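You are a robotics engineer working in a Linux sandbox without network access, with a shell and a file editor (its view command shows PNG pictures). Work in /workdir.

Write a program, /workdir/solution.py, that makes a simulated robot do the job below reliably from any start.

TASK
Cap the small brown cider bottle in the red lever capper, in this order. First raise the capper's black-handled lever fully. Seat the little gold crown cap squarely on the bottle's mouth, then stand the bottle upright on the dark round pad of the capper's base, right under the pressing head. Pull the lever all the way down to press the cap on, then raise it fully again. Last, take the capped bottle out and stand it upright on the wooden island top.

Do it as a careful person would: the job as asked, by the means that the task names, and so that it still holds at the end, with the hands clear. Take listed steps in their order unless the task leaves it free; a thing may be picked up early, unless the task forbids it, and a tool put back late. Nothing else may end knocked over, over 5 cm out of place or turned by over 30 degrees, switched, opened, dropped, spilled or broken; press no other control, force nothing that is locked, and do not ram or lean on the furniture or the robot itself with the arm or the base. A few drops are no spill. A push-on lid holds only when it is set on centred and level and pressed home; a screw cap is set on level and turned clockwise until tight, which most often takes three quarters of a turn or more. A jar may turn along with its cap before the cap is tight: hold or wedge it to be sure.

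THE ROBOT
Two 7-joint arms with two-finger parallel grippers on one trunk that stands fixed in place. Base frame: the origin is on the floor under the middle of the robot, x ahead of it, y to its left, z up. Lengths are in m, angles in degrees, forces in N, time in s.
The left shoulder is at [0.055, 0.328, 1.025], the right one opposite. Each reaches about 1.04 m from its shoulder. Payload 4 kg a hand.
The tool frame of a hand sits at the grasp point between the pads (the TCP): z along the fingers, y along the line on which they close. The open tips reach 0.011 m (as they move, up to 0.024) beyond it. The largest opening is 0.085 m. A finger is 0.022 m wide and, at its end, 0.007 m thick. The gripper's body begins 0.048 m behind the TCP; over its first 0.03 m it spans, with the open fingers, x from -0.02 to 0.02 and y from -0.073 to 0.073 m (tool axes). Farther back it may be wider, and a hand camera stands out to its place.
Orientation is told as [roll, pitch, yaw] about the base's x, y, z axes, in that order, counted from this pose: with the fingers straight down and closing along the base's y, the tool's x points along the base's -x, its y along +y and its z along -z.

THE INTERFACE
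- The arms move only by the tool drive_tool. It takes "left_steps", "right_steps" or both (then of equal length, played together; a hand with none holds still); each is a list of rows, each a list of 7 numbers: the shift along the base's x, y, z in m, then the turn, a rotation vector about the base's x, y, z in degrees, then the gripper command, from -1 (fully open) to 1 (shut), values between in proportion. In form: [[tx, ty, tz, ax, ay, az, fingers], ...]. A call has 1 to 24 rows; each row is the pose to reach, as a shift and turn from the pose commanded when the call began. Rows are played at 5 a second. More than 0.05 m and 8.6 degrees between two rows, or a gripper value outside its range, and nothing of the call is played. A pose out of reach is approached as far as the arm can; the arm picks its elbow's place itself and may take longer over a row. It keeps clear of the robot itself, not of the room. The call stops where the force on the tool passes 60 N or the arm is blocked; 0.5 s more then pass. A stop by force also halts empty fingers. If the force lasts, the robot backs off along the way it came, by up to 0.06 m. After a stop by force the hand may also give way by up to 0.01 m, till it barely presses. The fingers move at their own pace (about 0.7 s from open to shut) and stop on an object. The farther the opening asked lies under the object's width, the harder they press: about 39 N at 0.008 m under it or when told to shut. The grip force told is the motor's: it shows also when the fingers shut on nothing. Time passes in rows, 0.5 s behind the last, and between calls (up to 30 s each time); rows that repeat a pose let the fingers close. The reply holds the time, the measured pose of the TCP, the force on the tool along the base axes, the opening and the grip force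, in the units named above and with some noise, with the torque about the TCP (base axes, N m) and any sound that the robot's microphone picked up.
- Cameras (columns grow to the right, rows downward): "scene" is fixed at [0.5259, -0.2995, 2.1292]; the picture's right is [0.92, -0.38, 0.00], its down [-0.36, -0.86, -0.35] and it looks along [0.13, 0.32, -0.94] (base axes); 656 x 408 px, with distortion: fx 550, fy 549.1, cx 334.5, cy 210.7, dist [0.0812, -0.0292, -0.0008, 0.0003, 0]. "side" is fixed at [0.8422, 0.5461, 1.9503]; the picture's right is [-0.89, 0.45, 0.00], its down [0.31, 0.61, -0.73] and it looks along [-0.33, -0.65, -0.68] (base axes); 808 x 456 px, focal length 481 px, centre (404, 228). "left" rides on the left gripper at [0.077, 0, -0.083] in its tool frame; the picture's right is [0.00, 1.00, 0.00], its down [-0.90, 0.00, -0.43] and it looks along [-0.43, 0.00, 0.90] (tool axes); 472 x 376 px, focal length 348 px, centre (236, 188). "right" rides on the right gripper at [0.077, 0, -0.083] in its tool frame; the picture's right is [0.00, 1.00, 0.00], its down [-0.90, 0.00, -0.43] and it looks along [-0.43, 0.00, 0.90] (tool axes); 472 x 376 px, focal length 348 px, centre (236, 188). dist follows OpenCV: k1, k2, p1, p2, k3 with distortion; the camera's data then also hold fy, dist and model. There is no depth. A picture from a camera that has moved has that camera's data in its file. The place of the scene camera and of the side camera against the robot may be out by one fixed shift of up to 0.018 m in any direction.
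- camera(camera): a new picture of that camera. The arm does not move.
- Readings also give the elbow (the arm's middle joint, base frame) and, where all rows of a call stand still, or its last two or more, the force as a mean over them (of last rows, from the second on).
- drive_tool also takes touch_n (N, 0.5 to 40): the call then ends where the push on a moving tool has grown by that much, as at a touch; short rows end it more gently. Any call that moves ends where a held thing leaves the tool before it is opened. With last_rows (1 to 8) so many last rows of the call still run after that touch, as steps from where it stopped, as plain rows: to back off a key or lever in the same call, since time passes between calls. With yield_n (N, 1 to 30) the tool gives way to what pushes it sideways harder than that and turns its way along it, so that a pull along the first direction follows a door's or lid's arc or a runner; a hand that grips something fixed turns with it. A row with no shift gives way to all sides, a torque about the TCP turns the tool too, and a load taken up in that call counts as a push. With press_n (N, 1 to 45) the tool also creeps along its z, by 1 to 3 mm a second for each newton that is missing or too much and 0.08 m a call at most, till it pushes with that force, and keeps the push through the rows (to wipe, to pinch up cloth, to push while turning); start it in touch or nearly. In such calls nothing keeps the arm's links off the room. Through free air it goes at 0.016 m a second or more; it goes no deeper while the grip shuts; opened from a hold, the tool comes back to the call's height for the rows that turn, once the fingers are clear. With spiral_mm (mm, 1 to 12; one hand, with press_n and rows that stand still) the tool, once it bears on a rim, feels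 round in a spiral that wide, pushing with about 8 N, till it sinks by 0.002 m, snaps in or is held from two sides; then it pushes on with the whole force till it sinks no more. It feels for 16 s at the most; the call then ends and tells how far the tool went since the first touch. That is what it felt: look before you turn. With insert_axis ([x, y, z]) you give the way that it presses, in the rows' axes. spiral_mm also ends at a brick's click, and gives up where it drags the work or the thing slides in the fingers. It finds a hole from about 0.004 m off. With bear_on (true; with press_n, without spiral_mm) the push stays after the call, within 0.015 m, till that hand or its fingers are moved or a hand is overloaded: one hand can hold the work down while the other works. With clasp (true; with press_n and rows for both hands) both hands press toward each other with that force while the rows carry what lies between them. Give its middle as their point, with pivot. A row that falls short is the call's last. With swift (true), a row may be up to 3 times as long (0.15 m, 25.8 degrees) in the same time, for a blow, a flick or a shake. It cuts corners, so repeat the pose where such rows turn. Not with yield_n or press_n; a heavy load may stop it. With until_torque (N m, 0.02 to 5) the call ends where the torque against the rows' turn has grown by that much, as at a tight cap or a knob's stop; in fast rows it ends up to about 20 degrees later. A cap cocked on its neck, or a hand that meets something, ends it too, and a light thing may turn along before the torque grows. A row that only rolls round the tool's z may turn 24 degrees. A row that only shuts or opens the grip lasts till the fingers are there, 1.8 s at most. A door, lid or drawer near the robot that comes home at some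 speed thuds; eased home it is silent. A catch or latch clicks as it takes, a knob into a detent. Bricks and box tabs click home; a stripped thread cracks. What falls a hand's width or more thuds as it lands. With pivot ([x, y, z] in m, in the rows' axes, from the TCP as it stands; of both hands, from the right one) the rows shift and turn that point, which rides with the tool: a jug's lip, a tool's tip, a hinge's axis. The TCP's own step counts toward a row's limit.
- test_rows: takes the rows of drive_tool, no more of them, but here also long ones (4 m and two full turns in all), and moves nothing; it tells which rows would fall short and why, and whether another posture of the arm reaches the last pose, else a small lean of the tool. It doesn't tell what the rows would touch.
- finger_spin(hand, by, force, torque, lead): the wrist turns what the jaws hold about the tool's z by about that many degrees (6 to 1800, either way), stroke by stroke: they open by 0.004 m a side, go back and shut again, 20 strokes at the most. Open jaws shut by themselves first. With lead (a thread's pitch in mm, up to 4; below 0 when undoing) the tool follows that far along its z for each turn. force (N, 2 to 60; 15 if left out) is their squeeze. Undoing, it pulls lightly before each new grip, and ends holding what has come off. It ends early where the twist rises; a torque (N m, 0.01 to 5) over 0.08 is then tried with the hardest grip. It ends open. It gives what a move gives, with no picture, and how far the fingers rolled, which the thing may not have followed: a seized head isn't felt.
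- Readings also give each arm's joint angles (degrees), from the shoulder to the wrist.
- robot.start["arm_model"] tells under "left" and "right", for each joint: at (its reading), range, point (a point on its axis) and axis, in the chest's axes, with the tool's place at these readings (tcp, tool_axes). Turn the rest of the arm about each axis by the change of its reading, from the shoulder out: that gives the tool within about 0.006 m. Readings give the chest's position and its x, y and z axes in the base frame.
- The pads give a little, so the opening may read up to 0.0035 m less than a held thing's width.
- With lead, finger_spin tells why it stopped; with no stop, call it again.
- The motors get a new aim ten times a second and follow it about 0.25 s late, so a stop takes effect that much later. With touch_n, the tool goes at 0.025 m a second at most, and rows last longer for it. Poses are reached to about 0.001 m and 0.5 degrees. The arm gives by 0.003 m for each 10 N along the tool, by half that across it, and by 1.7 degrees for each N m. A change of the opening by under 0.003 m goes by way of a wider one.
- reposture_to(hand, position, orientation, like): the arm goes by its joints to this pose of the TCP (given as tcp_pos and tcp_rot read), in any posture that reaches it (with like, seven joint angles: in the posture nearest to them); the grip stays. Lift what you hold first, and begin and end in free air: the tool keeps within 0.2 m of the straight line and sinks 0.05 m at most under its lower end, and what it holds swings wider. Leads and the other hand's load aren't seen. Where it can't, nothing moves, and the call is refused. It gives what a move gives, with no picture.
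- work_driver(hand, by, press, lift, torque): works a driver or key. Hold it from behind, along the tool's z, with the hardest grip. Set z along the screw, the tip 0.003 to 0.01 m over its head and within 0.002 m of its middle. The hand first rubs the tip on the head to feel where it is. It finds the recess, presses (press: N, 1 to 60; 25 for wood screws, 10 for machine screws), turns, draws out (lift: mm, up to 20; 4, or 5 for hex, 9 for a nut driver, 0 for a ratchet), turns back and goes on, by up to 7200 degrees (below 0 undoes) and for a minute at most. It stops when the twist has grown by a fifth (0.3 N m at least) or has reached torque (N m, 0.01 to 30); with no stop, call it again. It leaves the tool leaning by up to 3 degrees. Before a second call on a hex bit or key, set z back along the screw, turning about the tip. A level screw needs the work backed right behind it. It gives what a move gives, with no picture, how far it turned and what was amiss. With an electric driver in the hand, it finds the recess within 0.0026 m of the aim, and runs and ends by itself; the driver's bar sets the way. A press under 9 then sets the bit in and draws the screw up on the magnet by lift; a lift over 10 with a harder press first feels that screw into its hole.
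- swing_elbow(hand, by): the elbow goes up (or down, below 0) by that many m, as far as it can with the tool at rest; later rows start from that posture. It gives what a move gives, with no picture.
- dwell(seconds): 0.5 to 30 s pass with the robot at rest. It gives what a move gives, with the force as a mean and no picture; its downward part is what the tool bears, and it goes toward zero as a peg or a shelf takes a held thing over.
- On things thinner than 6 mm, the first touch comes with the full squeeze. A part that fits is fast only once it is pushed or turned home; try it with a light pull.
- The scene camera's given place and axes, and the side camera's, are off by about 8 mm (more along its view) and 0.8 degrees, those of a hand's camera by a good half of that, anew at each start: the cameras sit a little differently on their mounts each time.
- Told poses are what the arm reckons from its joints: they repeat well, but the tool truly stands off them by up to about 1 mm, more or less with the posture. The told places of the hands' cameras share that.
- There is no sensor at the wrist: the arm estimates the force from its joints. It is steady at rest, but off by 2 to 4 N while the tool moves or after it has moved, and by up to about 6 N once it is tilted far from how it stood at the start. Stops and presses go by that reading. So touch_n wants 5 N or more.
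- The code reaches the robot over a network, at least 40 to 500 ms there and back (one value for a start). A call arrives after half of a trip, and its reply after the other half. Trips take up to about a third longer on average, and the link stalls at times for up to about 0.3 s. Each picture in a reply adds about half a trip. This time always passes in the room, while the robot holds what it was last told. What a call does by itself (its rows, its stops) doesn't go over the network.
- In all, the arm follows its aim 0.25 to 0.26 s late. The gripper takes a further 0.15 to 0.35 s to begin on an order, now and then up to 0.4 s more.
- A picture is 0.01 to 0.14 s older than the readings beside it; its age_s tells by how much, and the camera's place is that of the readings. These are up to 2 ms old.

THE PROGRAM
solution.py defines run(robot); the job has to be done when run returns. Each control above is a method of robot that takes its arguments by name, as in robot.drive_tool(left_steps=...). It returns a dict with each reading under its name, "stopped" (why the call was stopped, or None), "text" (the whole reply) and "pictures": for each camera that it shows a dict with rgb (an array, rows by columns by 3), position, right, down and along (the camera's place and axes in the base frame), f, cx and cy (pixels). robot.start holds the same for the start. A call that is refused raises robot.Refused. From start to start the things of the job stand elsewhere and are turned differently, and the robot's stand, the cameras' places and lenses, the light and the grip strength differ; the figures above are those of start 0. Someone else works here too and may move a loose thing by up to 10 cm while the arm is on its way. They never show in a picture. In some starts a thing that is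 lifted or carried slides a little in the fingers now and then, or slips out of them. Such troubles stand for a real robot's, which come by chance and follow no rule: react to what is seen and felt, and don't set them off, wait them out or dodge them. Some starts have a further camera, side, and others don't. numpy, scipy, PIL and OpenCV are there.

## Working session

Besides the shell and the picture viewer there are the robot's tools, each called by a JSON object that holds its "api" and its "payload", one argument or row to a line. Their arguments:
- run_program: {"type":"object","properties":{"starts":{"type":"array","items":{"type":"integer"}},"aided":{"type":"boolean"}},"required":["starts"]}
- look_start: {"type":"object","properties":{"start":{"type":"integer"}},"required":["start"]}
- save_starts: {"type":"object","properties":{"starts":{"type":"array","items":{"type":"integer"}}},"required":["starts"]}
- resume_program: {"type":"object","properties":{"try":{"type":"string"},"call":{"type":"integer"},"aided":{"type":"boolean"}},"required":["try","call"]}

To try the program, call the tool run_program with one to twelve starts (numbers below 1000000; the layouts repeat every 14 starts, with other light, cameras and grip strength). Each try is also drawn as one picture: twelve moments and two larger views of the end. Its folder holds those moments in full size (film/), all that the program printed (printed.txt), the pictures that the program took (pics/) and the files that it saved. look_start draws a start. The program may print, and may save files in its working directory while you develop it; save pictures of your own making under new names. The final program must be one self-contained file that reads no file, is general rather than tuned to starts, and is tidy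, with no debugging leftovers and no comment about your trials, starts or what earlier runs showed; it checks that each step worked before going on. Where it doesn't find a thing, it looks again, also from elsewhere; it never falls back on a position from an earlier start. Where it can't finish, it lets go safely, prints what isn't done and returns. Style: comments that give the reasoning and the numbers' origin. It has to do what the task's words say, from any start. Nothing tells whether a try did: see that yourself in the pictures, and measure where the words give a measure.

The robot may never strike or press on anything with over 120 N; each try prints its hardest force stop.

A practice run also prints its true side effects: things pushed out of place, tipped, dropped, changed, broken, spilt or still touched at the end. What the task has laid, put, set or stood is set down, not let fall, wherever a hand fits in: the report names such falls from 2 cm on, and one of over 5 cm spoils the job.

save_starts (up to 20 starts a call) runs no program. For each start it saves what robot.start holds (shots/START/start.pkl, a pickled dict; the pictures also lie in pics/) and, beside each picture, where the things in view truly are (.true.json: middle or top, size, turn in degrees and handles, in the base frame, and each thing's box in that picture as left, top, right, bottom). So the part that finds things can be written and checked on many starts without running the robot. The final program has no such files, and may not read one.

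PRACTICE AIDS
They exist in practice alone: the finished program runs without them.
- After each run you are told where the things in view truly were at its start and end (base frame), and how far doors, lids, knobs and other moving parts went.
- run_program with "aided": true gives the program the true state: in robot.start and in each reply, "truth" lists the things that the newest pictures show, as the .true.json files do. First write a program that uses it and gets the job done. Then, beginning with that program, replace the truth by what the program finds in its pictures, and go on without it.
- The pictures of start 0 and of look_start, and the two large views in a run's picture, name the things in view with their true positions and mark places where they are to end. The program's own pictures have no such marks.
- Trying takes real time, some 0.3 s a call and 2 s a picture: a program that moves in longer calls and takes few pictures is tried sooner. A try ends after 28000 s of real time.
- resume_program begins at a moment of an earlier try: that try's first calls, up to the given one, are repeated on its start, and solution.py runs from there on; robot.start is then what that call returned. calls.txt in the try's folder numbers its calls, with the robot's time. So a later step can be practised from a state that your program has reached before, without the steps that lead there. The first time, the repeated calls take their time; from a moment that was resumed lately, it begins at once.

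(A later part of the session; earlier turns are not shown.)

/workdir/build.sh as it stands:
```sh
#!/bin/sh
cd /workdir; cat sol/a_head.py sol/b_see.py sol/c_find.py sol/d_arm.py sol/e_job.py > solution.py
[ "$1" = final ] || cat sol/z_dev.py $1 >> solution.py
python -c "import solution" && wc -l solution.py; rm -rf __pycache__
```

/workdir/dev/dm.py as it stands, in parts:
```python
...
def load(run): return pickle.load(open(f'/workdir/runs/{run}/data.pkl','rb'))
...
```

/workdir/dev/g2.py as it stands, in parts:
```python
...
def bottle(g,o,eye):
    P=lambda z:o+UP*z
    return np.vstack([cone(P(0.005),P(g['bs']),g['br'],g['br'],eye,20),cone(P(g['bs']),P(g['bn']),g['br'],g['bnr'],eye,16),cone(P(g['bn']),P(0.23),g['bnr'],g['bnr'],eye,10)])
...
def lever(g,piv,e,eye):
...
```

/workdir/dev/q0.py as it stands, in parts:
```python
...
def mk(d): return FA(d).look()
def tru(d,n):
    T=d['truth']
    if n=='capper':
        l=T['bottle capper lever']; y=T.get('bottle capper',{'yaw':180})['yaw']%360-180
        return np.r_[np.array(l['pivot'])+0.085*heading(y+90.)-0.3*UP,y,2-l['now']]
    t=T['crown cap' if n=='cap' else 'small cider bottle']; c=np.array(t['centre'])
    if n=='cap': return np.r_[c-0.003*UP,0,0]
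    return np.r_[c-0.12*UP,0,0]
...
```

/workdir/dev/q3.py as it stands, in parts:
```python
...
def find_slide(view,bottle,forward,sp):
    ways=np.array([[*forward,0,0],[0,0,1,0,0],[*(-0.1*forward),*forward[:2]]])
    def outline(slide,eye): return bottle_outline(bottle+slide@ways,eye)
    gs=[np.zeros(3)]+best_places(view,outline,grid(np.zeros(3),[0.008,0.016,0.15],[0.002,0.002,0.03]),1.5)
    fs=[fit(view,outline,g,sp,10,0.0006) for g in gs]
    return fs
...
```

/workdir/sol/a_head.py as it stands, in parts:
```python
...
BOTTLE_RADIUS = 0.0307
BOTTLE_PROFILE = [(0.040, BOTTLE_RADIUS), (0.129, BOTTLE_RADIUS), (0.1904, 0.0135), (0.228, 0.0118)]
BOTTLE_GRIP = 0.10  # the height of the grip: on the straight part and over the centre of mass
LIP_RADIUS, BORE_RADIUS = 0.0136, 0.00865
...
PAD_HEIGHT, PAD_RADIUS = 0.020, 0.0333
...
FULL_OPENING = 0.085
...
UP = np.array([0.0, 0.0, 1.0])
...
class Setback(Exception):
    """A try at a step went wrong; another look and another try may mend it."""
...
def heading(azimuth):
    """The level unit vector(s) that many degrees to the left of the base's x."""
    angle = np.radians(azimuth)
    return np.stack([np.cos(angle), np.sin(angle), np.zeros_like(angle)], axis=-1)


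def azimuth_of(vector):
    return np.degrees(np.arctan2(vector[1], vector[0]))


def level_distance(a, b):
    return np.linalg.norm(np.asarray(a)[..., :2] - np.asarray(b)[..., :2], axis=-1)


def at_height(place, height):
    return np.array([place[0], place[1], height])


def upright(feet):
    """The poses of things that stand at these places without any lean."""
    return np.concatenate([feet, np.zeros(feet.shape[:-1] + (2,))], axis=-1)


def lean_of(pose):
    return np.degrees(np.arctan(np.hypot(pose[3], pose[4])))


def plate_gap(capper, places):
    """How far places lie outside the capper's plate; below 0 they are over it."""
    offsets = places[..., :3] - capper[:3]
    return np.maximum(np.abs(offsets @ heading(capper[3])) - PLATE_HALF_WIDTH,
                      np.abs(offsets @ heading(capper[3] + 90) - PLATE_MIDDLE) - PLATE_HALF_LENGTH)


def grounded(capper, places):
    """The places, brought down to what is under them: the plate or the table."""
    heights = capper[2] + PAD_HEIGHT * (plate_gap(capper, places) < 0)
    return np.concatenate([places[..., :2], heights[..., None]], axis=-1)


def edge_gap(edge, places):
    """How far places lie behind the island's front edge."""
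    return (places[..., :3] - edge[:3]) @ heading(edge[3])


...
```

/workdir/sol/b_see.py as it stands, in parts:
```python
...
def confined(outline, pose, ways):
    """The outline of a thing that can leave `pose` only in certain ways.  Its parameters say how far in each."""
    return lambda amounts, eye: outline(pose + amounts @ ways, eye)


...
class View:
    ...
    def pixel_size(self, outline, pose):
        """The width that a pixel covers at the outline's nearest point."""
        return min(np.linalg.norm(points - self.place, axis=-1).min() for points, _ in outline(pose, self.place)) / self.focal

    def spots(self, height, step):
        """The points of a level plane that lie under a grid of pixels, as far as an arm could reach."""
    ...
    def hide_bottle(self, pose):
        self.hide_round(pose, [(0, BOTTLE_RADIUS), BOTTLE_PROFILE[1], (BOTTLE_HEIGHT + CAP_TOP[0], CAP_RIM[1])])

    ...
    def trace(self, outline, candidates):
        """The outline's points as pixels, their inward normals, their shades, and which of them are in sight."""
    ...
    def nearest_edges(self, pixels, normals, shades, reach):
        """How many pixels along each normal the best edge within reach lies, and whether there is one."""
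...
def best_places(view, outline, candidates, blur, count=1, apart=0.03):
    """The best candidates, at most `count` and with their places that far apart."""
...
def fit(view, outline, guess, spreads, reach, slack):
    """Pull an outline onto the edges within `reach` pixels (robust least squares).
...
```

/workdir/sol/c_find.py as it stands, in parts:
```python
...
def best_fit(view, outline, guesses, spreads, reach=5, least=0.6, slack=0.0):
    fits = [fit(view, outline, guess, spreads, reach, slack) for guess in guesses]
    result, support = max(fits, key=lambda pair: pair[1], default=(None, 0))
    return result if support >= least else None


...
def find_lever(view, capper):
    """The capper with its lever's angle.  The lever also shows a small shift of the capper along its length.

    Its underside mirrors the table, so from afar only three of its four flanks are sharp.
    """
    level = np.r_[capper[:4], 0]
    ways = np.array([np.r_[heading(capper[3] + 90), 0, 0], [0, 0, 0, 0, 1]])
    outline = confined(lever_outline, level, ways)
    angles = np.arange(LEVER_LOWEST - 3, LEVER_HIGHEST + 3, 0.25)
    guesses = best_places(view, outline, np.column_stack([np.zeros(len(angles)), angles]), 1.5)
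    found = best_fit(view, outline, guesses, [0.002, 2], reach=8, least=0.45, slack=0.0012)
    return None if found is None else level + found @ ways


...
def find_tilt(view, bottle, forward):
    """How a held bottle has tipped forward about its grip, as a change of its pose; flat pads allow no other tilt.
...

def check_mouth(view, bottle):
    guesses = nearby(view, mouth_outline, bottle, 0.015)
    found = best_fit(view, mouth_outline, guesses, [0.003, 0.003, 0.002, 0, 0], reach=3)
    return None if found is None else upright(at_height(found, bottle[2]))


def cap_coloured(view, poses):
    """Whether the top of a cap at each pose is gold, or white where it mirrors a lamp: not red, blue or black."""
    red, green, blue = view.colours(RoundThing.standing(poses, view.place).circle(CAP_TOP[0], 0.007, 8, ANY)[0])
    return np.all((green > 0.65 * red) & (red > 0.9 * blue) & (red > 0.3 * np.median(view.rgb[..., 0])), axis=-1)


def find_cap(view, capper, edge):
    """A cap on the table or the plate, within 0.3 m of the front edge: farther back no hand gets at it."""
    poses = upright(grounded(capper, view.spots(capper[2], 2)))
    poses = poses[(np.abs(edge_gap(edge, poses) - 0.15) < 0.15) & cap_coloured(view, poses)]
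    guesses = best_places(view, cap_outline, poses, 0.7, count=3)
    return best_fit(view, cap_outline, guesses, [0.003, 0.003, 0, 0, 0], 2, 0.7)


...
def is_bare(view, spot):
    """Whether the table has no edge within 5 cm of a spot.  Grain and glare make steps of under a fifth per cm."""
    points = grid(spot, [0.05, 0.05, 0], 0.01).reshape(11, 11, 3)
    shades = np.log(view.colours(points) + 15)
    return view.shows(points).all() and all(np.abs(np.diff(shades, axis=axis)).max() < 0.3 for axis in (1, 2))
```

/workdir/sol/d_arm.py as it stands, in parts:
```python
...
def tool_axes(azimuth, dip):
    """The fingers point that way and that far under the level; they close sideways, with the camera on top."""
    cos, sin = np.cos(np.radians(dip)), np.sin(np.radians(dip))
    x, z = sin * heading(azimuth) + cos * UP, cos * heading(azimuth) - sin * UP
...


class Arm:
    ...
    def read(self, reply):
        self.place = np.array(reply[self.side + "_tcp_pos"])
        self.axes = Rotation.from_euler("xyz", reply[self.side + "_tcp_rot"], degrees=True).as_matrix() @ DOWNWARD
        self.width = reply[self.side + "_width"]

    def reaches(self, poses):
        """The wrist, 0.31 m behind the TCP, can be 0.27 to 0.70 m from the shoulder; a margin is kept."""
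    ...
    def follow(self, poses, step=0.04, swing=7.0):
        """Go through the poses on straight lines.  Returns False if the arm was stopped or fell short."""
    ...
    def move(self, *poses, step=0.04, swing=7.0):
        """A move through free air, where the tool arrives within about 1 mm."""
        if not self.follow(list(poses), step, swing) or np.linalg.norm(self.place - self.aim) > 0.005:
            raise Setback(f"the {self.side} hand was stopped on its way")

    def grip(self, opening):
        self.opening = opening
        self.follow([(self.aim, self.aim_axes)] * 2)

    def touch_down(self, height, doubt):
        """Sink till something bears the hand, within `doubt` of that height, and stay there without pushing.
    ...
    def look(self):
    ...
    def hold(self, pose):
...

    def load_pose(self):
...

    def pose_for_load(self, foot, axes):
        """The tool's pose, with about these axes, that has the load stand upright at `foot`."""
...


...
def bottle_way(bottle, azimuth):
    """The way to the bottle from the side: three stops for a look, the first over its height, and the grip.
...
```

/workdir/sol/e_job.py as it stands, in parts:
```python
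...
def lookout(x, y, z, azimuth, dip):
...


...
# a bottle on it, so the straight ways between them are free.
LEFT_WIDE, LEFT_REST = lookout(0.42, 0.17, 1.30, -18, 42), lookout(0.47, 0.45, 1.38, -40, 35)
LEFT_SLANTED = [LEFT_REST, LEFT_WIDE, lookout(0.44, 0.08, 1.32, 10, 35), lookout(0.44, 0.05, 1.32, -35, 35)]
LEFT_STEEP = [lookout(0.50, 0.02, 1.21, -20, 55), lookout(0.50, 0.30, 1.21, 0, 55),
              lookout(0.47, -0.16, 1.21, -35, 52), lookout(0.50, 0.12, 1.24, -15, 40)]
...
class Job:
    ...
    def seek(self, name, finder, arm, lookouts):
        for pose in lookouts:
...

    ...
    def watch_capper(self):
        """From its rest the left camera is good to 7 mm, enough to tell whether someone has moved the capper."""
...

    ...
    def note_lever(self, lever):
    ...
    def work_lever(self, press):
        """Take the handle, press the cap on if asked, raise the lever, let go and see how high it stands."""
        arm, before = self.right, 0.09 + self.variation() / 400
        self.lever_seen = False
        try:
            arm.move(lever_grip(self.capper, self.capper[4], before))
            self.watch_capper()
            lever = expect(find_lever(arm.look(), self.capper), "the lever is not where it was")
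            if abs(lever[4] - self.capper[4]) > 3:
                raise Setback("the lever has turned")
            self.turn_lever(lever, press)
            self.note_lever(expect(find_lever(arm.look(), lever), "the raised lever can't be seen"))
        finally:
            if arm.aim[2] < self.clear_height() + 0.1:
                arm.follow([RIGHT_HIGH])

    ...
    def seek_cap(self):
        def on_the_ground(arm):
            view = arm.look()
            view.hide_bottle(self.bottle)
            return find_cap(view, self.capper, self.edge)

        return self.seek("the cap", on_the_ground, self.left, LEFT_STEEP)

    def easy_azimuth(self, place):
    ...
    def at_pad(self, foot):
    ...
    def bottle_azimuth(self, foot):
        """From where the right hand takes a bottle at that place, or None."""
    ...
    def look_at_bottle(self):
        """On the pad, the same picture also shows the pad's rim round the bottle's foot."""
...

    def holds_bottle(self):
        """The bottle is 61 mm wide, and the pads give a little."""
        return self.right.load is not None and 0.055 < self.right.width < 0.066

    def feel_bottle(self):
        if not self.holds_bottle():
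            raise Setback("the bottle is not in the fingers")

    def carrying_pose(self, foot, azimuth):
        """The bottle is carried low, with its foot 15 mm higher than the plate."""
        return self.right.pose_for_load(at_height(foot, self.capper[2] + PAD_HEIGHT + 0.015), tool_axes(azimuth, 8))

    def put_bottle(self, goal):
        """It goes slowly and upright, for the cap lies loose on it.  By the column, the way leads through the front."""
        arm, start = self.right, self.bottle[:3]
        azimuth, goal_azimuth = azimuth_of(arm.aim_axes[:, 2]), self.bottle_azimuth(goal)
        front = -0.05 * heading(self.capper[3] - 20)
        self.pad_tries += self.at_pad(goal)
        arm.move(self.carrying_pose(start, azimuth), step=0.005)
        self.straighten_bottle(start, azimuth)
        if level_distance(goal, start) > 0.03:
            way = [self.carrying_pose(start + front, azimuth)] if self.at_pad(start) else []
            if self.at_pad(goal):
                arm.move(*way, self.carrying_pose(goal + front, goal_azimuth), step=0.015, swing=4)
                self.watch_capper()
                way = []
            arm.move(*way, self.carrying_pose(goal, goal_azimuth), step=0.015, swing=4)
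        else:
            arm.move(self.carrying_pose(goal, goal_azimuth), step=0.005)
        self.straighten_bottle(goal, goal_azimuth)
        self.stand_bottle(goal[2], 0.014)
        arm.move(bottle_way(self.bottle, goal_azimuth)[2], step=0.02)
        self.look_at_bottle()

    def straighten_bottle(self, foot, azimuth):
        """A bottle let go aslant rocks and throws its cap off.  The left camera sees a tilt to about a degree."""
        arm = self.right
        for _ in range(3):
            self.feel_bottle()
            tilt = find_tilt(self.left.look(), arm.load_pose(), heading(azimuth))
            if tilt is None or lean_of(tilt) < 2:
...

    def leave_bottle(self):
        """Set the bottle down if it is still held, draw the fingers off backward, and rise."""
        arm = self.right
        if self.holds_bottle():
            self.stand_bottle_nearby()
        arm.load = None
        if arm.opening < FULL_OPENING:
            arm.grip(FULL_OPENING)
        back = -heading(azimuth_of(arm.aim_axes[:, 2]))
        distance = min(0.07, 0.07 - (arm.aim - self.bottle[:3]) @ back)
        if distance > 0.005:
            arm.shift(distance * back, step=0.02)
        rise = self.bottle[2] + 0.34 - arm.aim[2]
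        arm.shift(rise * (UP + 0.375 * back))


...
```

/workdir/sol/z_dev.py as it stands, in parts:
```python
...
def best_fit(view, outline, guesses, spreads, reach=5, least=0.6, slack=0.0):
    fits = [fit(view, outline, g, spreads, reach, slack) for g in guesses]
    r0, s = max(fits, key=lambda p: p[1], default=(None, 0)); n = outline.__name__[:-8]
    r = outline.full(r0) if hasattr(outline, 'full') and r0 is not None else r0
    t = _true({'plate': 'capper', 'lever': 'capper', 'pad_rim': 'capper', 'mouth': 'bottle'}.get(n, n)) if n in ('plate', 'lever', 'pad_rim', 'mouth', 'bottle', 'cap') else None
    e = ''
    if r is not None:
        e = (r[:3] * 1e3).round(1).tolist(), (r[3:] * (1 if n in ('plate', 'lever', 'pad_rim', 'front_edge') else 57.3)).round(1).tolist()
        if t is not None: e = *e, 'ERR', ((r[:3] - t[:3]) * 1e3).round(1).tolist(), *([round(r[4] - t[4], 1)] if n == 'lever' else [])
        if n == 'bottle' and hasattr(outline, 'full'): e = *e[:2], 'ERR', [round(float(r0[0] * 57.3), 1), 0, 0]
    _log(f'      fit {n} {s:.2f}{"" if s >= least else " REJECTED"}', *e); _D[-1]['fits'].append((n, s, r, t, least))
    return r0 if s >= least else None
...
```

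```bash
cd /workdir; cat > dev/q9.py <<'E'
from q0 import *
R={}
for run in sorted(os.path.basename(p) for a in ('014','015','016') for p in glob.glob(f'/workdir/runs/{a}*')):
    D=load(run); cap=None
    for k,d in enumerate(D):
        for n,s,r,t,l in d['fits']:
            if n=='plate' and s>=l and d['cam']=='right' and cap is None: cap=r
        if d['fits'] and d['fits'][0][0]=='lever' and d['tag'].startswith('<lambda>'):
            v=mk(d); t=tru(d,'capper'); level=np.r_[cap[:4],0]
            ways=np.array([np.r_[heading(cap[3]+90),0,0],[0,0,0,0,1]]); o=confined(lever_outline,level,ways)
            A=np.arange(-11,93,0.25); out=[]
            for neg in (0,1):
                a=A[np.abs(A-t[4])>6] if neg else A
                g,=best_places(v,o,np.column_stack([0*a,a]),1.5)
                for slack in (0.0012,0.002,0.003):
                    r,s=fit(v,o,g,[0.002,2],8,slack); out.append(f'{s:.2f}')
                out.append(f'({r[1]-t[4]:.1f})')
            px,nm,sh,shown=v.trace(o,np.array([0,t[4]])+[ (t[:3]-level[:3])@ways[0][:3],0]); off,f=v.nearest_edges(px,nm,sh,4); ps=v.pixel_size(o,np.array([0,t[4]]))*1e3
            print(run,k,f'ang {t[4]:.0f} px {ps:.2f}mm',*out,'off',[ (round(float(np.median(off[i:i+14])*ps),1),int(f[i:i+14].sum())) for i in (0,14,28,42)])
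E
cd dev; time python q9.py
```

```text
015_start210 8 ang -8 px 1.49mm 0.07 0.11 0.22 (33.9) 0.07 0.11 0.22 (33.9) off [(-9.7, 0), (-9.3, 0), (-9.4, 1), (-9.3, 2)]
015_start210 9 ang -8 px 1.39mm 0.59 0.63 0.68 (-0.2) 0.00 0.00 0.00 (59.8) off [(0.7, 14), (4.6, 14), (0.9, 14), (-4.7, 7)]
015_start210 13 ang -8 px 1.49mm 0.07 0.18 0.18 (33.7) 0.07 0.18 0.18 (33.7) off [(-10.1, 0), (-9.3, 0), (-9.7, 0), (-9.7, 2)]
015_start210 14 ang -8 px 1.39mm 0.59 0.71 0.69 (-0.1) 0.00 0.00 0.00 (59.8) off [(0.3, 14), (5.2, 14), (0.6, 14), (-4.4, 7)]
015_start210 18 ang -8 px 1.49mm 0.11 0.18 0.18 (33.5) 0.11 0.18 0.18 (33.5) off [(-10.0, 0), (-9.3, 0), (-9.7, 0), (-9.3, 1)]
015_start210 19 ang -8 px 1.39mm 0.65 0.63 0.71 (-0.2) 0.00 0.00 0.00 (59.2) off [(0.6, 14), (4.9, 14), (0.9, 14), (-0.5, 8)]
015_start210 23 ang -8 px 1.49mm 0.11 0.15 0.15 (33.7) 0.11 0.15 0.15 (33.7) off [(-9.9, 0), (-9.7, 0), (-10.0, 0), (-10.0, 1)]
015_start210 24 ang -8 px 1.39mm 0.62 0.62 0.71 (0.3) 0.00 0.00 0.00 (59.2) off [(-0.9, 14), (-9.4, 0), (-0.7, 14), (-3.8, 7)]
015_start210 28 ang -8 px 1.49mm 0.15 0.18 0.18 (33.8) 0.15 0.18 0.18 (33.8) off [(-9.9, 0), (-10.0, 0), (-9.3, 1), (-9.7, 1)]
015_start210 29 ang -8 px 1.39mm 0.63 0.63 0.69 (0.3) 0.00 0.00 0.00 (60.0) off [(-1.2, 14), (-9.4, 0), (-0.7, 14), (1.1, 9)]
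016_start201 5 ang -8 px 1.42mm 0.72 0.78 0.79 (-0.0) 0.00 0.00 0.00 (44.0) off [(-0.4, 14), (5.6, 14), (0.6, 14), (0.0, 14)]
016_start203 5 ang -8 px 1.68mm 0.78 0.79 0.79 (-0.1) 0.00 0.00 0.00 (36.5) off [(0.6, 14), (5.8, 14), (1.0, 14), (-0.4, 14)]
016_start205 5 ang -8 px 1.23mm 0.41 0.69 0.78 (0.2) 0.04 0.04 0.04 (87.3) off [(0.6, 14), (4.2, 14), (-2.0, 14), (-0.8, 13)]
016_start205 6 ang -8 px 1.26mm 0.42 0.58 0.71 (1.9) 0.19 0.26 0.30 (73.5) off [(0.5, 14), (4.4, 14), (-5.1, 8), (-3.2, 8)]
016_start205 7 ang -8 px 1.34mm 0.00 0.00 0.00 (-3.0) 0.00 0.00 0.00 (6.2) off [(-8.7, 0), (-8.4, 0), (-8.7, 0), (-8.7, 0)]
016_start210 5 ang -8 px 1.39mm 0.60 0.59 0.66 (-0.2) 0.00 0.00 0.00 (59.0) off [(0.4, 14), (5.0, 14), (0.9, 14), (-8.7, 6)]
real	0m2.527s
user	0m2.461s
sys	0m0.236s
```

```bash
cd /workdir; cp -r sol sol_v2; python - <<'E'
import re
def sub(f,a,b):
    s=open(f).read(); assert s.count(a)==1,(f,a,s.count(a)); open(f,'w').write(s.replace(a,b))
A,B,C,D,E=['sol/'+x for x in ('a_head.py','b_see.py','c_find.py','d_arm.py','e_job.py')]
sub(A,"BOTTLE_GRIP = 0.10  # the height of the grip: on the straight part and over the centre of mass",
      "BOTTLE_GRIP = 0.085  # about at its centre of mass; it can slide 33 mm before the pads meet its shoulder")
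sub(C,"reach=8, least=0.45, slack=0.0012)","reach=8, least=0.45, slack=0.002)")
sub(C,'''def check_mouth(view, bottle):''','''def find_slide(view, bottle, forward):
    """How a held bottle has slid along itself, as a change of its pose.

    The hand's own camera sees that by the width of the tapered shoulder: mostly
    to 2 mm, but mirrored light on the rim can make it seem up to 15 mm more.
    """
    sideways = np.cross(UP, forward)
    ways = np.array([np.r_[bottle[3:], 1, 0, 0], np.r_[sideways, 0, 0], np.r_[-BOTTLE_GRIP * sideways, sideways[:2]]])
    guesses = [[rise, 0, 0] for rise in sorted(np.arange(-0.04, 0.02, 0.008), key=abs)]
    found = best_fit(view, confined(bottle_outline, bottle, ways), guesses, [0.01, 0.001, 0.01], 10, 0.45, 0.0004)
    return None if found is None else found[0] * ways[0]


def check_mouth(view, bottle):''')
sub(C,'''def find_cap(view, capper, edge):
    """A cap on the table or the plate, within 0.3 m of the front edge: farther back no hand gets at it."""
    poses = upright(grounded(capper, view.spots(capper[2], 2)))
    poses = poses[(np.abs(edge_gap(edge, poses) - 0.15) < 0.15) & cap_coloured(view, poses)]
    guesses = best_places(view, cap_outline, poses, 0.7, count=3)
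    return best_fit(view, cap_outline, guesses, [0.003, 0.003, 0, 0, 0], 2, 0.7)
''','''def find_cap(view, capper, wanted, least):
    """A cap on the table or the plate, at one of the places that `wanted` picks."""
    poses = upright(grounded(capper, view.spots(capper[2], 2)))
    guesses = best_places(view, cap_outline, poses[wanted(poses) & cap_coloured(view, poses)], 0.7, count=3)
    return best_fit(view, cap_outline, guesses, [0.003, 0.003, 0, 0, 0], 2, least)
''')
sub(D,'''        self.width = reply[self.side + "_width"]
''','''        self.width = reply[self.side + "_width"]
        self.thud = "thud" in str(reply.get("heard"))
''')
sub(D,'''            raise Setback(f"the {self.side} hand was stopped on its way")
''','''            raise Setback(f"the {self.side} hand was stopped on its way")
        if self.thud:
            raise Setback("something has fallen")
''')
sub(E,"lookout(0.47, 0.45, 1.38, -40, 35)","lookout(0.47, 0.45, 1.38, -40, 29)")
sub(E,'''            if abs(lever[4] - self.capper[4]) > 3:
''','''            if abs(lever[4] - self.capper[4]) > 3:
                self.note_lever(lever)
''')
sub(E,'''        def on_the_ground(arm):
            view = arm.look()
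            view.hide_bottle(self.bottle)
            return find_cap(view, self.capper, self.edge)

        return self.seek("the cap", on_the_ground, self.left, LEFT_STEEP)
''','''        """If no look shows a whole cap, a second round also takes one that is partly hidden."""
        bars = iter([0.7] * len(LEFT_STEEP) + [0.55] * len(LEFT_STEEP))

        def within_reach(places):
            return (edge_gap(self.edge, places) > 0) & (level_distance(places, self.left.shoulder) < 0.9)

        def finder(arm):
            view = arm.look()
            view.hide_bottle(self.bottle)
            return find_cap(view, self.capper, within_reach, next(bars))

        return self.seek("the cap", finder, self.left, 2 * LEFT_STEEP)
''')
s=open(E).read()
i=s.index("    def holds_bottle(self):"); j=s.index("    def leave_bottle(self):")
s=s[:i]+'''    def holds_bottle(self):
        """Anything from its neck, 24 mm wide, to its body of 61 mm."""
        return self.right.load is not None and 0.018 < self.right.width < 0.066

    def feel_bottle(self):
        if not self.holds_bottle():
            raise Setback("the bottle is not in the fingers")

    def carrying_pose(self, foot, azimuth):
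        """The foot is 25 mm higher than the pad: room for a slide, yet less than 5 cm over the table."""
        return self.right.pose_for_load(at_height(foot, self.capper[2] + PAD_HEIGHT + 0.025), tool_axes(azimuth, 8))

    def put_bottle(self, goal):
        """It goes slowly and upright, for the cap lies loose on it.  By the column, the way leads through the front."""
        arm, start = self.right, self.bottle[:3]
        azimuth, goal_azimuth = azimuth_of(arm.aim_axes[:, 2]), self.bottle_azimuth(goal)
        front = -0.05 * heading(self.capper[3] - 20) * (level_distance(goal, start) > 0.03)
        first, last = start + front * self.at_pad(start), goal + front * self.at_pad(goal)
        self.pad_tries += self.at_pad(goal)
        self.bring_bottle(start, azimuth, step=0.005)
        self.straighten_bottle(start, azimuth)
        legs = 1 + int(level_distance(first, last) / 0.1)
        for share in np.linspace(0, 1, legs + 1):
            self.bring_bottle(first + share * (last - first), azimuth + share * (goal_azimuth - azimuth))
        if self.at_pad(goal):
            self.watch_capper()
        self.bring_bottle(goal, goal_azimuth)
        self.straighten_bottle(goal, goal_azimuth)
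        self.stand_bottle(goal[2])
        arm.move(bottle_way(self.bottle, goal_azimuth)[2], step=0.02)
        self.look_at_bottle()

    def bring_bottle(self, foot, azimuth, step=0.015):
        """One leg of the way.  If the bottle has slid down in the fingers, the hand then rises by as much."""
        arm = self.right
        pose = self.carrying_pose(foot, azimuth)
        if np.linalg.norm(pose[0] - arm.aim) < 0.0005:
            return
        arm.move(pose, step=step, swing=4)
        self.feel_bottle()
        slide = find_slide(arm.look(), arm.load_pose(), heading(azimuth))
        if slide is not None:
            if abs(slide[2]) < 0.005:
                return
            arm.hold(arm.load_pose() + slide)
            arm.move(self.carrying_pose(foot, azimuth), step=0.005)
        self.straighten_bottle(foot, azimuth)
        if arm.width < 0.054:
            raise Setback("the bottle has slid down to its shoulder")

    def straighten_bottle(self, foot, azimuth):
        """A bottle held or let go aslant throws its cap off.  The left camera sees a tilt to about a degree."""
        arm = self.right
        for _ in range(3):
            self.feel_bottle()
            tilt = find_tilt(self.left.look(), arm.load_pose(), heading(azimuth))
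            if tilt is None or lean_of(tilt) < 2:
                return
            arm.hold(arm.load_pose() + tilt)
            arm.move(self.carrying_pose(foot, azimuth), step=0.005, swing=1.5)

    def stand_bottle(self, ground):
        """The ground is felt for over 25 mm, as the bottle may have slid since the last look."""
        arm = self.right
        arm.touch_down(arm.place[2] + ground - arm.load_pose()[2], 0.025)
        self.bottle = upright(at_height(arm.load_pose(), ground))
        arm.grip(FULL_OPENING)
        arm.load = None

    def stand_bottle_nearby(self):
        """Set it down at the first place on the way back where all its foot is borne and nothing lies."""
        arm, view = self.right, self.left.look()
        feet = grounded(self.capper, np.linspace(arm.load_pose()[:3], self.bottle[:3], 50))
        firm = (foot for foot in feet if plate_gap(self.capper, foot) < -BOTTLE_RADIUS - 0.005
                or edge_gap(self.edge, foot) > 0.05 and is_bare(view, foot))
        foot = next(firm, feet[-1])
        if level_distance(foot, feet[0]) > 0.001:
            arm.follow([self.carrying_pose(foot, azimuth_of(arm.aim_axes[:, 2]))], step=0.015, swing=4)
        self.stand_bottle(foot[2])

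'''+s[j:]
open(E,'w').write(s)
Z='sol/z_dev.py'
sub(Z,"if n == 'bottle' and hasattr(outline, 'full'): e = *e[:2], 'ERR', [round(float(r0[0] * 57.3), 1), 0, 0]",
 "if n == 'bottle' and hasattr(outline, 'full'): e = *e[:2], 'ERR', ([round(float(r0[0] * 57.3), 1), 0, 0] if len(r0) == 4 else [0 if t is None else round(float(r[2] - t[2]) * 1e3, 1), 0, 0]), *(['slide', round(float(r0[0]) * 1e3, 1)] if len(r0) == 3 else [])")
E
./build.sh
```

```text
1388 solution.py
```

{"api": "run_program", "payload": {
  "starts": [203,205,212,213,214,215,216,217],
  "aided": true
}}

```text
start 203: the program ran to its end; ended at 248 s after 163 calls; force stops 0; side effects: none; picture: runs/017_start203/film.png
truly, at the start (base frame, m): bottle capper lever middle [0.862, 0.017, 1.13], turned to 10.0 degrees (shut -88.0, open 10.0); crown cap middle [0.644, 0.012, 0.863], turned 21.0 degrees; small cider bottle mouth top [0.645, 0.265, 1.1], turned -114.0 degrees; small cider bottle middle [0.645, 0.265, 0.98], turned -114.0 degrees; bottle capper bottle stand top [0.862, -0.06, 0.88], turned -180.0 degrees; bottling island top [0.65, 0.05, 0.86], turned 90.0 degrees
truly, at the end (base frame, m): bottle capper lever middle [0.862, -0.138, 1.325], turned to -88.0 degrees (shut -88.0, open 10.0); crown cap middle [0.651, 0.263, 1.103], turned 36.0 degrees; small cider bottle mouth top [0.652, 0.263, 1.1], turned -114.0 degrees; small cider bottle middle [0.652, 0.263, 0.98], turned -114.0 degrees; bottle capper bottle stand top [0.862, -0.06, 0.88], turned -180.0 degrees; bottling island top [0.65, 0.05, 0.86], turned 90.0 degrees
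truly, parts that move: bottle capper lever turns from -88 (shut) to 10 (open) degrees: 10 at the start, -88 to 10 on the way, -88 at the end; cider vat tap turns from 0 (shut) to 60 (open) degrees: 0 at the start, 0 to 0 on the way, 0 at the end; bottling island middle top drawer slides from 0 (shut) to 190 (open) mm: 0 at the start, 0 to 0 on the way, 0 at the end; cider vat lid turns from 0 (shut) to 100 (open) degrees: -0 at the start, -0 to -0 on the way, -0 at the end; bottling island right top drawer slides from 0 (shut) to 190 (open) mm: -0 at the start, -0 to -0 on the way, -0 at the end; cherry stoner stone drawer slides from 0 (shut) to 75 (open) mm: 0 at the start, 0 to 0 on the way, 0 at the end

start 205: the program ran to its end; ended at 196 s after 161 calls; force stops 0; side effects: none; picture: runs/017_start205/film.png
truly, at the start (base frame, m): bottle capper lever middle [0.678, -0.033, 1.13], turned to 10.0 degrees (shut -88.0, open 10.0); crown cap middle [0.552, -0.003, 0.863], turned -67.0 degrees; small cider bottle mouth top [0.595, 0.257, 1.1], turned 102.0 degrees; small cider bottle middle [0.595, 0.257, 0.98], turned 102.0 degrees; bottle capper bottle stand top [0.678, -0.11, 0.88], turned -180.0 degrees; bottling island top [0.6, 0.0, 0.86], turned 90.0 degrees; cider vat tap middle [0.812, 0.28, 1.055], turned to 0.0 degrees (shut 0.0, open 60.0)
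truly, at the end (base frame, m): bottle capper lever middle [0.678, -0.188, 1.325], turned to -88.0 degrees (shut -88.0, open 10.0); crown cap middle [0.607, 0.262, 1.103], turned -47.0 degrees; small cider bottle mouth top [0.607, 0.261, 1.1], turned 102.0 degrees; small cider bottle middle [0.607, 0.261, 0.98], turned 102.0 degrees; bottle capper bottle stand top [0.678, -0.11, 0.88], turned 180.0 degrees; bottling island top [0.6, 0.0, 0.86], turned 90.0 degrees
truly, parts that move: bottle capper lever turns from -88 (shut) to 10 (open) degrees: 10 at the start, -88 to 10 on the way, -88 at the end; cider vat tap turns from 0 (shut) to 60 (open) degrees: 0 at the start, 0 to 0 on the way, 0 at the end; bottling island middle top drawer slides from 0 (shut) to 190 (open) mm: 0 at the start, 0 to 0 on the way, 0 at the end; cider vat lid turns from 0 (shut) to 100 (open) degrees: -0 at the start, -0 to -0 on the way, -0 at the end; bottling island right top drawer slides from 0 (shut) to 190 (open) mm: -0 at the start, -0 to -0 on the way, -0 at the end; bottling island middle middle drawer slides from 0 (shut) to 190 (open) mm: 0 at the start, 0 to 0 on the way, 0 at the end; bottling island left top drawer slides from 0 (shut) to 190 (open) mm: 0 at the start, 0 to 0 on the way, 0 at the end; honey extractor honey gate turns from 0 (shut) to 70 (open) degrees: 0 at the start, 0 to 0 on the way, 0 at the end

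start 212: the program ran to its end; ended at 296 s after 274 calls; force stops 0; side effects: none; picture: runs/017_start212/film.png
truly, at the start (base frame, m): bottle capper lever middle [0.73, -0.067, 1.13], turned to 10.0 degrees (shut -88.0, open 10.0); crown cap middle [0.555, 0.019, 0.863], turned 104.0 degrees; small cider bottle mouth top [0.572, 0.194, 1.1], turned 91.0 degrees; small cider bottle middle [0.572, 0.194, 0.98], turned 91.0 degrees; bottle capper bottle stand top [0.73, -0.144, 0.88], turned -180.0 degrees; bottling island top [0.6, 0.0, 0.86], turned 90.0 degrees
truly, at the end (base frame, m): bottle capper lever middle [0.73, -0.222, 1.325], turned to -88.0 degrees (shut -88.0, open 10.0); crown cap middle [0.604, 0.195, 1.103], turned 112.0 degrees; small cider bottle mouth top [0.606, 0.198, 1.1], turned 96.0 degrees; small cider bottle middle [0.606, 0.198, 0.98], turned 96.0 degrees; bottle capper bottle stand top [0.73, -0.144, 0.88], turned -180.0 degrees; bottling island top [0.6, 0.0, 0.86], turned 90.0 degrees
truly, parts that move: bottle capper lever turns from -88 (shut) to 10 (open) degrees: 10 at the start, -88 to 10 on the way, -88 at the end; cider vat tap turns from 0 (shut) to 60 (open) degrees: 0 at the start, 0 to 0 on the way, 0 at the end; bottling island middle top drawer slides from 0 (shut) to 190 (open) mm: 0 at the start, 0 to 0 on the way, 0 at the end; cider vat lid turns from 0 (shut) to 100 (open) degrees: -0 at the start, -0 to -0 on the way, -0 at the end; bottling island middle middle drawer slides from 0 (shut) to 190 (open) mm: 0 at the start, 0 to 0 on the way, 0 at the end; bottling island right top drawer slides from 0 (shut) to 190 (open) mm: -0 at the start, -0 to -0 on the way, -0 at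 the end
Looking again: the cap is not between the fingers.

start 213: the program ran to its end; ended at 227 s after 190 calls; force stops 0; side effects: none; picture: runs/017_start213/film.png
truly, at the start (base frame, m): bottle capper lever middle [0.802, -0.033, 1.13], turned to 10.0 degrees (shut -88.0, open 10.0); crown cap middle [0.619, 0.015, 0.863], turned -151.0 degrees; small cider bottle mouth top [0.578, 0.247, 1.1], turned -179.0 degrees; small cider bottle middle [0.578, 0.247, 0.98], turned -179.0 degrees; bottle capper bottle stand top [0.802, -0.11, 0.88], turned -180.0 degrees; bottling island top [0.6, 0.0, 0.86], turned 90.0 degrees
truly, at the end (base frame, m): bottle capper lever middle [0.802, -0.188, 1.325], turned to -88.0 degrees (shut -88.0, open 10.0); crown cap middle [0.606, 0.249, 1.103], turned -126.0 degrees; small cider bottle mouth top [0.605, 0.249, 1.1], turned -172.0 degrees; small cider bottle middle [0.605, 0.249, 0.98], turned -172.0 degrees; bottle capper bottle stand top [0.802, -0.11, 0.88], turned -180.0 degrees; bottling island top [0.6, 0.0, 0.86], turned 90.0 degrees
truly, parts that move: bottle capper lever turns from -88 (shut) to 10 (open) degrees: 10 at the start, -88 to 10 on the way, -88 at the end; cider vat tap turns from 0 (shut) to 60 (open) degrees: 0 at the start, 0 to 0 on the way, 0 at the end; bottling island middle top drawer slides from 0 (shut) to 190 (open) mm: 0 at the start, 0 to 0 on the way, 0 at the end; cider vat lid turns from 0 (shut) to 100 (open) degrees: -0 at the start, -0 to -0 on the way, -0 at the end; bottling island right top drawer slides from 0 (shut) to 190 (open) mm: -0 at the start, -0 to -0 on the way, -0 at the end; bottling island middle middle drawer slides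 from 0 (shut) to 190 (open) mm: 0 at the start, 0 to 0 on the way, 0 at the end; bottling island left top drawer slides from 0 (shut) to 190 (open) mm: 0 at the start, 0 to 0 on the way, 0 at the end; cherry stoner plunger slides from 0 (shut) to 62 (open) mm: -0 at the start, -0 to -0 on the way, -0 at the end
Looking again: the cap is not where it was.

start 214: the program ran to its end; ended at 194 s after 163 calls; force stops 0; side effects: none; picture: runs/017_start214/film.png
truly, at the start (base frame, m): bottle capper lever middle [0.73, -0.085, 1.13], turned to 10.0 degrees (shut -88.0, open 10.0); crown cap middle [0.621, -0.078, 0.863], turned -90.0 degrees; small cider bottle mouth top [0.585, 0.186, 1.1], turned 32.0 degrees; small cider bottle middle [0.585, 0.186, 0.98], turned 32.0 degrees; bottle capper bottle stand top [0.73, -0.162, 0.88], turned -180.0 degrees; bottling island top [0.6, 0.0, 0.86], turned 90.0 degrees
truly, at the end (base frame, m): bottle capper lever middle [0.73, -0.24, 1.325], turned to -88.0 degrees (shut -88.0, open 10.0); crown cap middle [0.608, 0.193, 1.103], turned -77.0 degrees; small cider bottle mouth top [0.608, 0.192, 1.1], turned 30.0 degrees; small cider bottle middle [0.608, 0.192, 0.98], turned 30.0 degrees; bottle capper bottle stand top [0.73, -0.162, 0.88], turned -180.0 degrees; bottling island top [0.6, 0.0, 0.86], turned 90.0 degrees
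truly, parts that move: bottle capper lever turns from -88 (shut) to 10 (open) degrees: 10 at the start, -88 to 10 on the way, -88 at the end; cider vat tap turns from 0 (shut) to 60 (open) degrees: 0 at the start, 0 to 0 on the way, 0 at the end; bottling island middle top drawer slides from 0 (shut) to 190 (open) mm: 0 at the start, 0 to 0 on the way, 0 at the end; cider vat lid turns from 0 (shut) to 100 (open) degrees: -0 at the start, -0 to -0 on the way, -0 at the end; bottling island right top drawer slides from 0 (shut) to 190 (open) mm: -0 at the start, -0 to -0 on the way, -0 at the end; bottling island middle middle drawer slides from 0 (shut) to 190 (open) mm: 0 at the start, 0 to 0 on the way, 0 at the end; cherry stoner stone drawer slides from 0 (shut) to 75 (open) mm: 0 at the start, 0 to 0 on the way, 0 at the end

start 215: the program ran to its end; ended at 206 s after 161 calls; force stops 0; side effects: none; picture: runs/017_start215/film.png
truly, at the start (base frame, m): bottle capper lever middle [0.818, -0.083, 1.13], turned to 10.0 degrees (shut -88.0, open 10.0); crown cap middle [0.577, -0.102, 0.863], turned -66.0 degrees; small cider bottle mouth top [0.589, 0.131, 1.1], turned -63.0 degrees; small cider bottle middle [0.589, 0.131, 0.98], turned -63.0 degrees; bottle capper bottle stand top [0.818, -0.16, 0.88], turned -180.0 degrees; bottling island top [0.6, -0.05, 0.86], turned 90.0 degrees
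truly, at the end (base frame, m): bottle capper lever middle [0.818, -0.238, 1.325], turned to -88.0 degrees (shut -88.0, open 10.0); crown cap middle [0.605, 0.133, 1.103], turned -53.0 degrees; small cider bottle mouth top [0.605, 0.133, 1.1], turned -64.0 degrees; small cider bottle middle [0.605, 0.133, 0.98], turned -64.0 degrees; bottle capper bottle stand top [0.818, -0.16, 0.88], turned -180.0 degrees; bottling island top [0.6, -0.05, 0.86], turned 90.0 degrees
truly, parts that move: bottle capper lever turns from -88 (shut) to 10 (open) degrees: 10 at the start, -88 to 10 on the way, -88 at the end; cider vat tap turns from 0 (shut) to 60 (open) degrees: 0 at the start, 0 to 0 on the way, 0 at the end; bottling island middle top drawer slides from 0 (shut) to 190 (open) mm: 0 at the start, 0 to 0 on the way, 0 at the end; cider vat lid turns from 0 (shut) to 100 (open) degrees: -0 at the start, -0 to -0 on the way, -0 at the end; bottling island middle middle drawer slides from 0 (shut) to 190 (open) mm: 0 at the start, 0 to 0 on the way, 0 at the end; bottling island right top drawer slides from 0 (shut) to 190 (open) mm: -0 at the start, -0 to -0 on the way, -0 at the end; cherry stoner stone drawer slides from 0 (shut) to 75 (open) mm: 0 at the start, 0 to 0 on the way, 0 at the end; cherry stoner plunger slides from 0 (shut) to 62 (open) mm: -0 at the start, -0 to -0 on the way, -0 at the end

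start 216: the program ran to its end; ended at 249 s after 189 calls; force stops 0; side effects: none; picture: runs/017_start216/film.png
truly, at the start (base frame, m): bottle capper lever middle [0.73, -0.024, 1.13], turned to 10.0 degrees (shut -88.0, open 10.0); crown cap middle [0.605, 0.065, 0.863], turned 73.0 degrees; small cider bottle mouth top [0.65, 0.266, 1.1], turned 15.0 degrees; small cider bottle middle [0.65, 0.266, 0.98], turned 15.0 degrees; bottle capper bottle stand top [0.73, -0.101, 0.88], turned -180.0 degrees; bottling island top [0.6, 0.05, 0.86], turned 90.0 degrees
truly, at the end (base frame, m): bottle capper lever middle [0.73, -0.179, 1.325], turned to -88.0 degrees (shut -88.0, open 10.0); crown cap middle [0.605, 0.268, 1.103], turned 77.0 degrees; small cider bottle mouth top [0.606, 0.267, 1.1], turned 14.0 degrees; small cider bottle middle [0.606, 0.267, 0.98], turned 14.0 degrees; bottle capper bottle stand top [0.73, -0.101, 0.88], turned -180.0 degrees; bottling island top [0.6, 0.05, 0.86], turned 90.0 degrees
truly, parts that move: bottle capper lever turns from -88 (shut) to 10 (open) degrees: 10 at the start, -88 to 10 on the way, -88 at the end; cider vat tap turns from 0 (shut) to 60 (open) degrees: 0 at the start, 0 to 0 on the way, 0 at the end; bottling island middle top drawer slides from 0 (shut) to 190 (open) mm: 0 at the start, 0 to 0 on the way, 0 at the end; cider vat lid turns from 0 (shut) to 100 (open) degrees: -0 at the start, -0 to -0 on the way, -0 at the end; bottling island middle middle drawer slides from 0 (shut) to 190 (open) mm: 0 at the start, 0 to 0 on the way, 0 at the end; bottling island right top drawer slides from 0 (shut) to 190 (open) mm: -0 at the start, -0 to -0 on the way, -0 at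 the end
Looking again: the cap is not between the fingers.

start 217: the program ran to its end; ended at 290 s after 213 calls; force stops 0; side effects: none; picture: runs/017_start217/film.png
truly, at the start (base frame, m): bottle capper lever middle [0.862, 0.017, 1.13], turned to 10.0 degrees (shut -88.0, open 10.0); crown cap middle [0.644, 0.012, 0.863], turned 21.0 degrees; small cider bottle mouth top [0.645, 0.265, 1.1], turned -114.0 degrees; small cider bottle middle [0.645, 0.265, 0.98], turned -114.0 degrees; bottle capper bottle stand top [0.862, -0.06, 0.88], turned -180.0 degrees; bottling island top [0.65, 0.05, 0.86], turned 90.0 degrees
truly, at the end (base frame, m): bottle capper lever middle [0.862, -0.138, 1.325], turned to -88.0 degrees (shut -88.0, open 10.0); crown cap middle [0.655, 0.271, 1.103], turned 40.0 degrees; small cider bottle mouth top [0.655, 0.271, 1.1], turned -113.0 degrees; small cider bottle middle [0.655, 0.271, 0.98], turned -113.0 degrees; bottle capper bottle stand top [0.862, -0.06, 0.88], turned -180.0 degrees; bottling island top [0.65, 0.05, 0.86], turned 90.0 degrees
truly, parts that move: bottle capper lever turns from -88 (shut) to 10 (open) degrees: 10 at the start, -88 to 10 on the way, -88 at the end; cider vat tap turns from 0 (shut) to 60 (open) degrees: 0 at the start, 0 to 0 on the way, 0 at the end; bottling island middle top drawer slides from 0 (shut) to 190 (open) mm: 0 at the start, 0 to 0 on the way, 0 at the end; cider vat lid turns from 0 (shut) to 100 (open) degrees: -0 at the start, -0 to -0 on the way, -0 at the end; bottling island middle middle drawer slides from 0 (shut) to 190 (open) mm: 0 at the start, 0 to 0 on the way, 0 at the end; bottling island right top drawer slides from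 0 (shut) to 190 (open) mm: -0 at the start, -0 to -0 on the way, -0 at the end; cherry stoner stone drawer slides from 0 (shut) to 75 (open) mm: 0 at the start, 0 to 0 on the way, 0 at the end
Looking again: the cap is not where it was.
```

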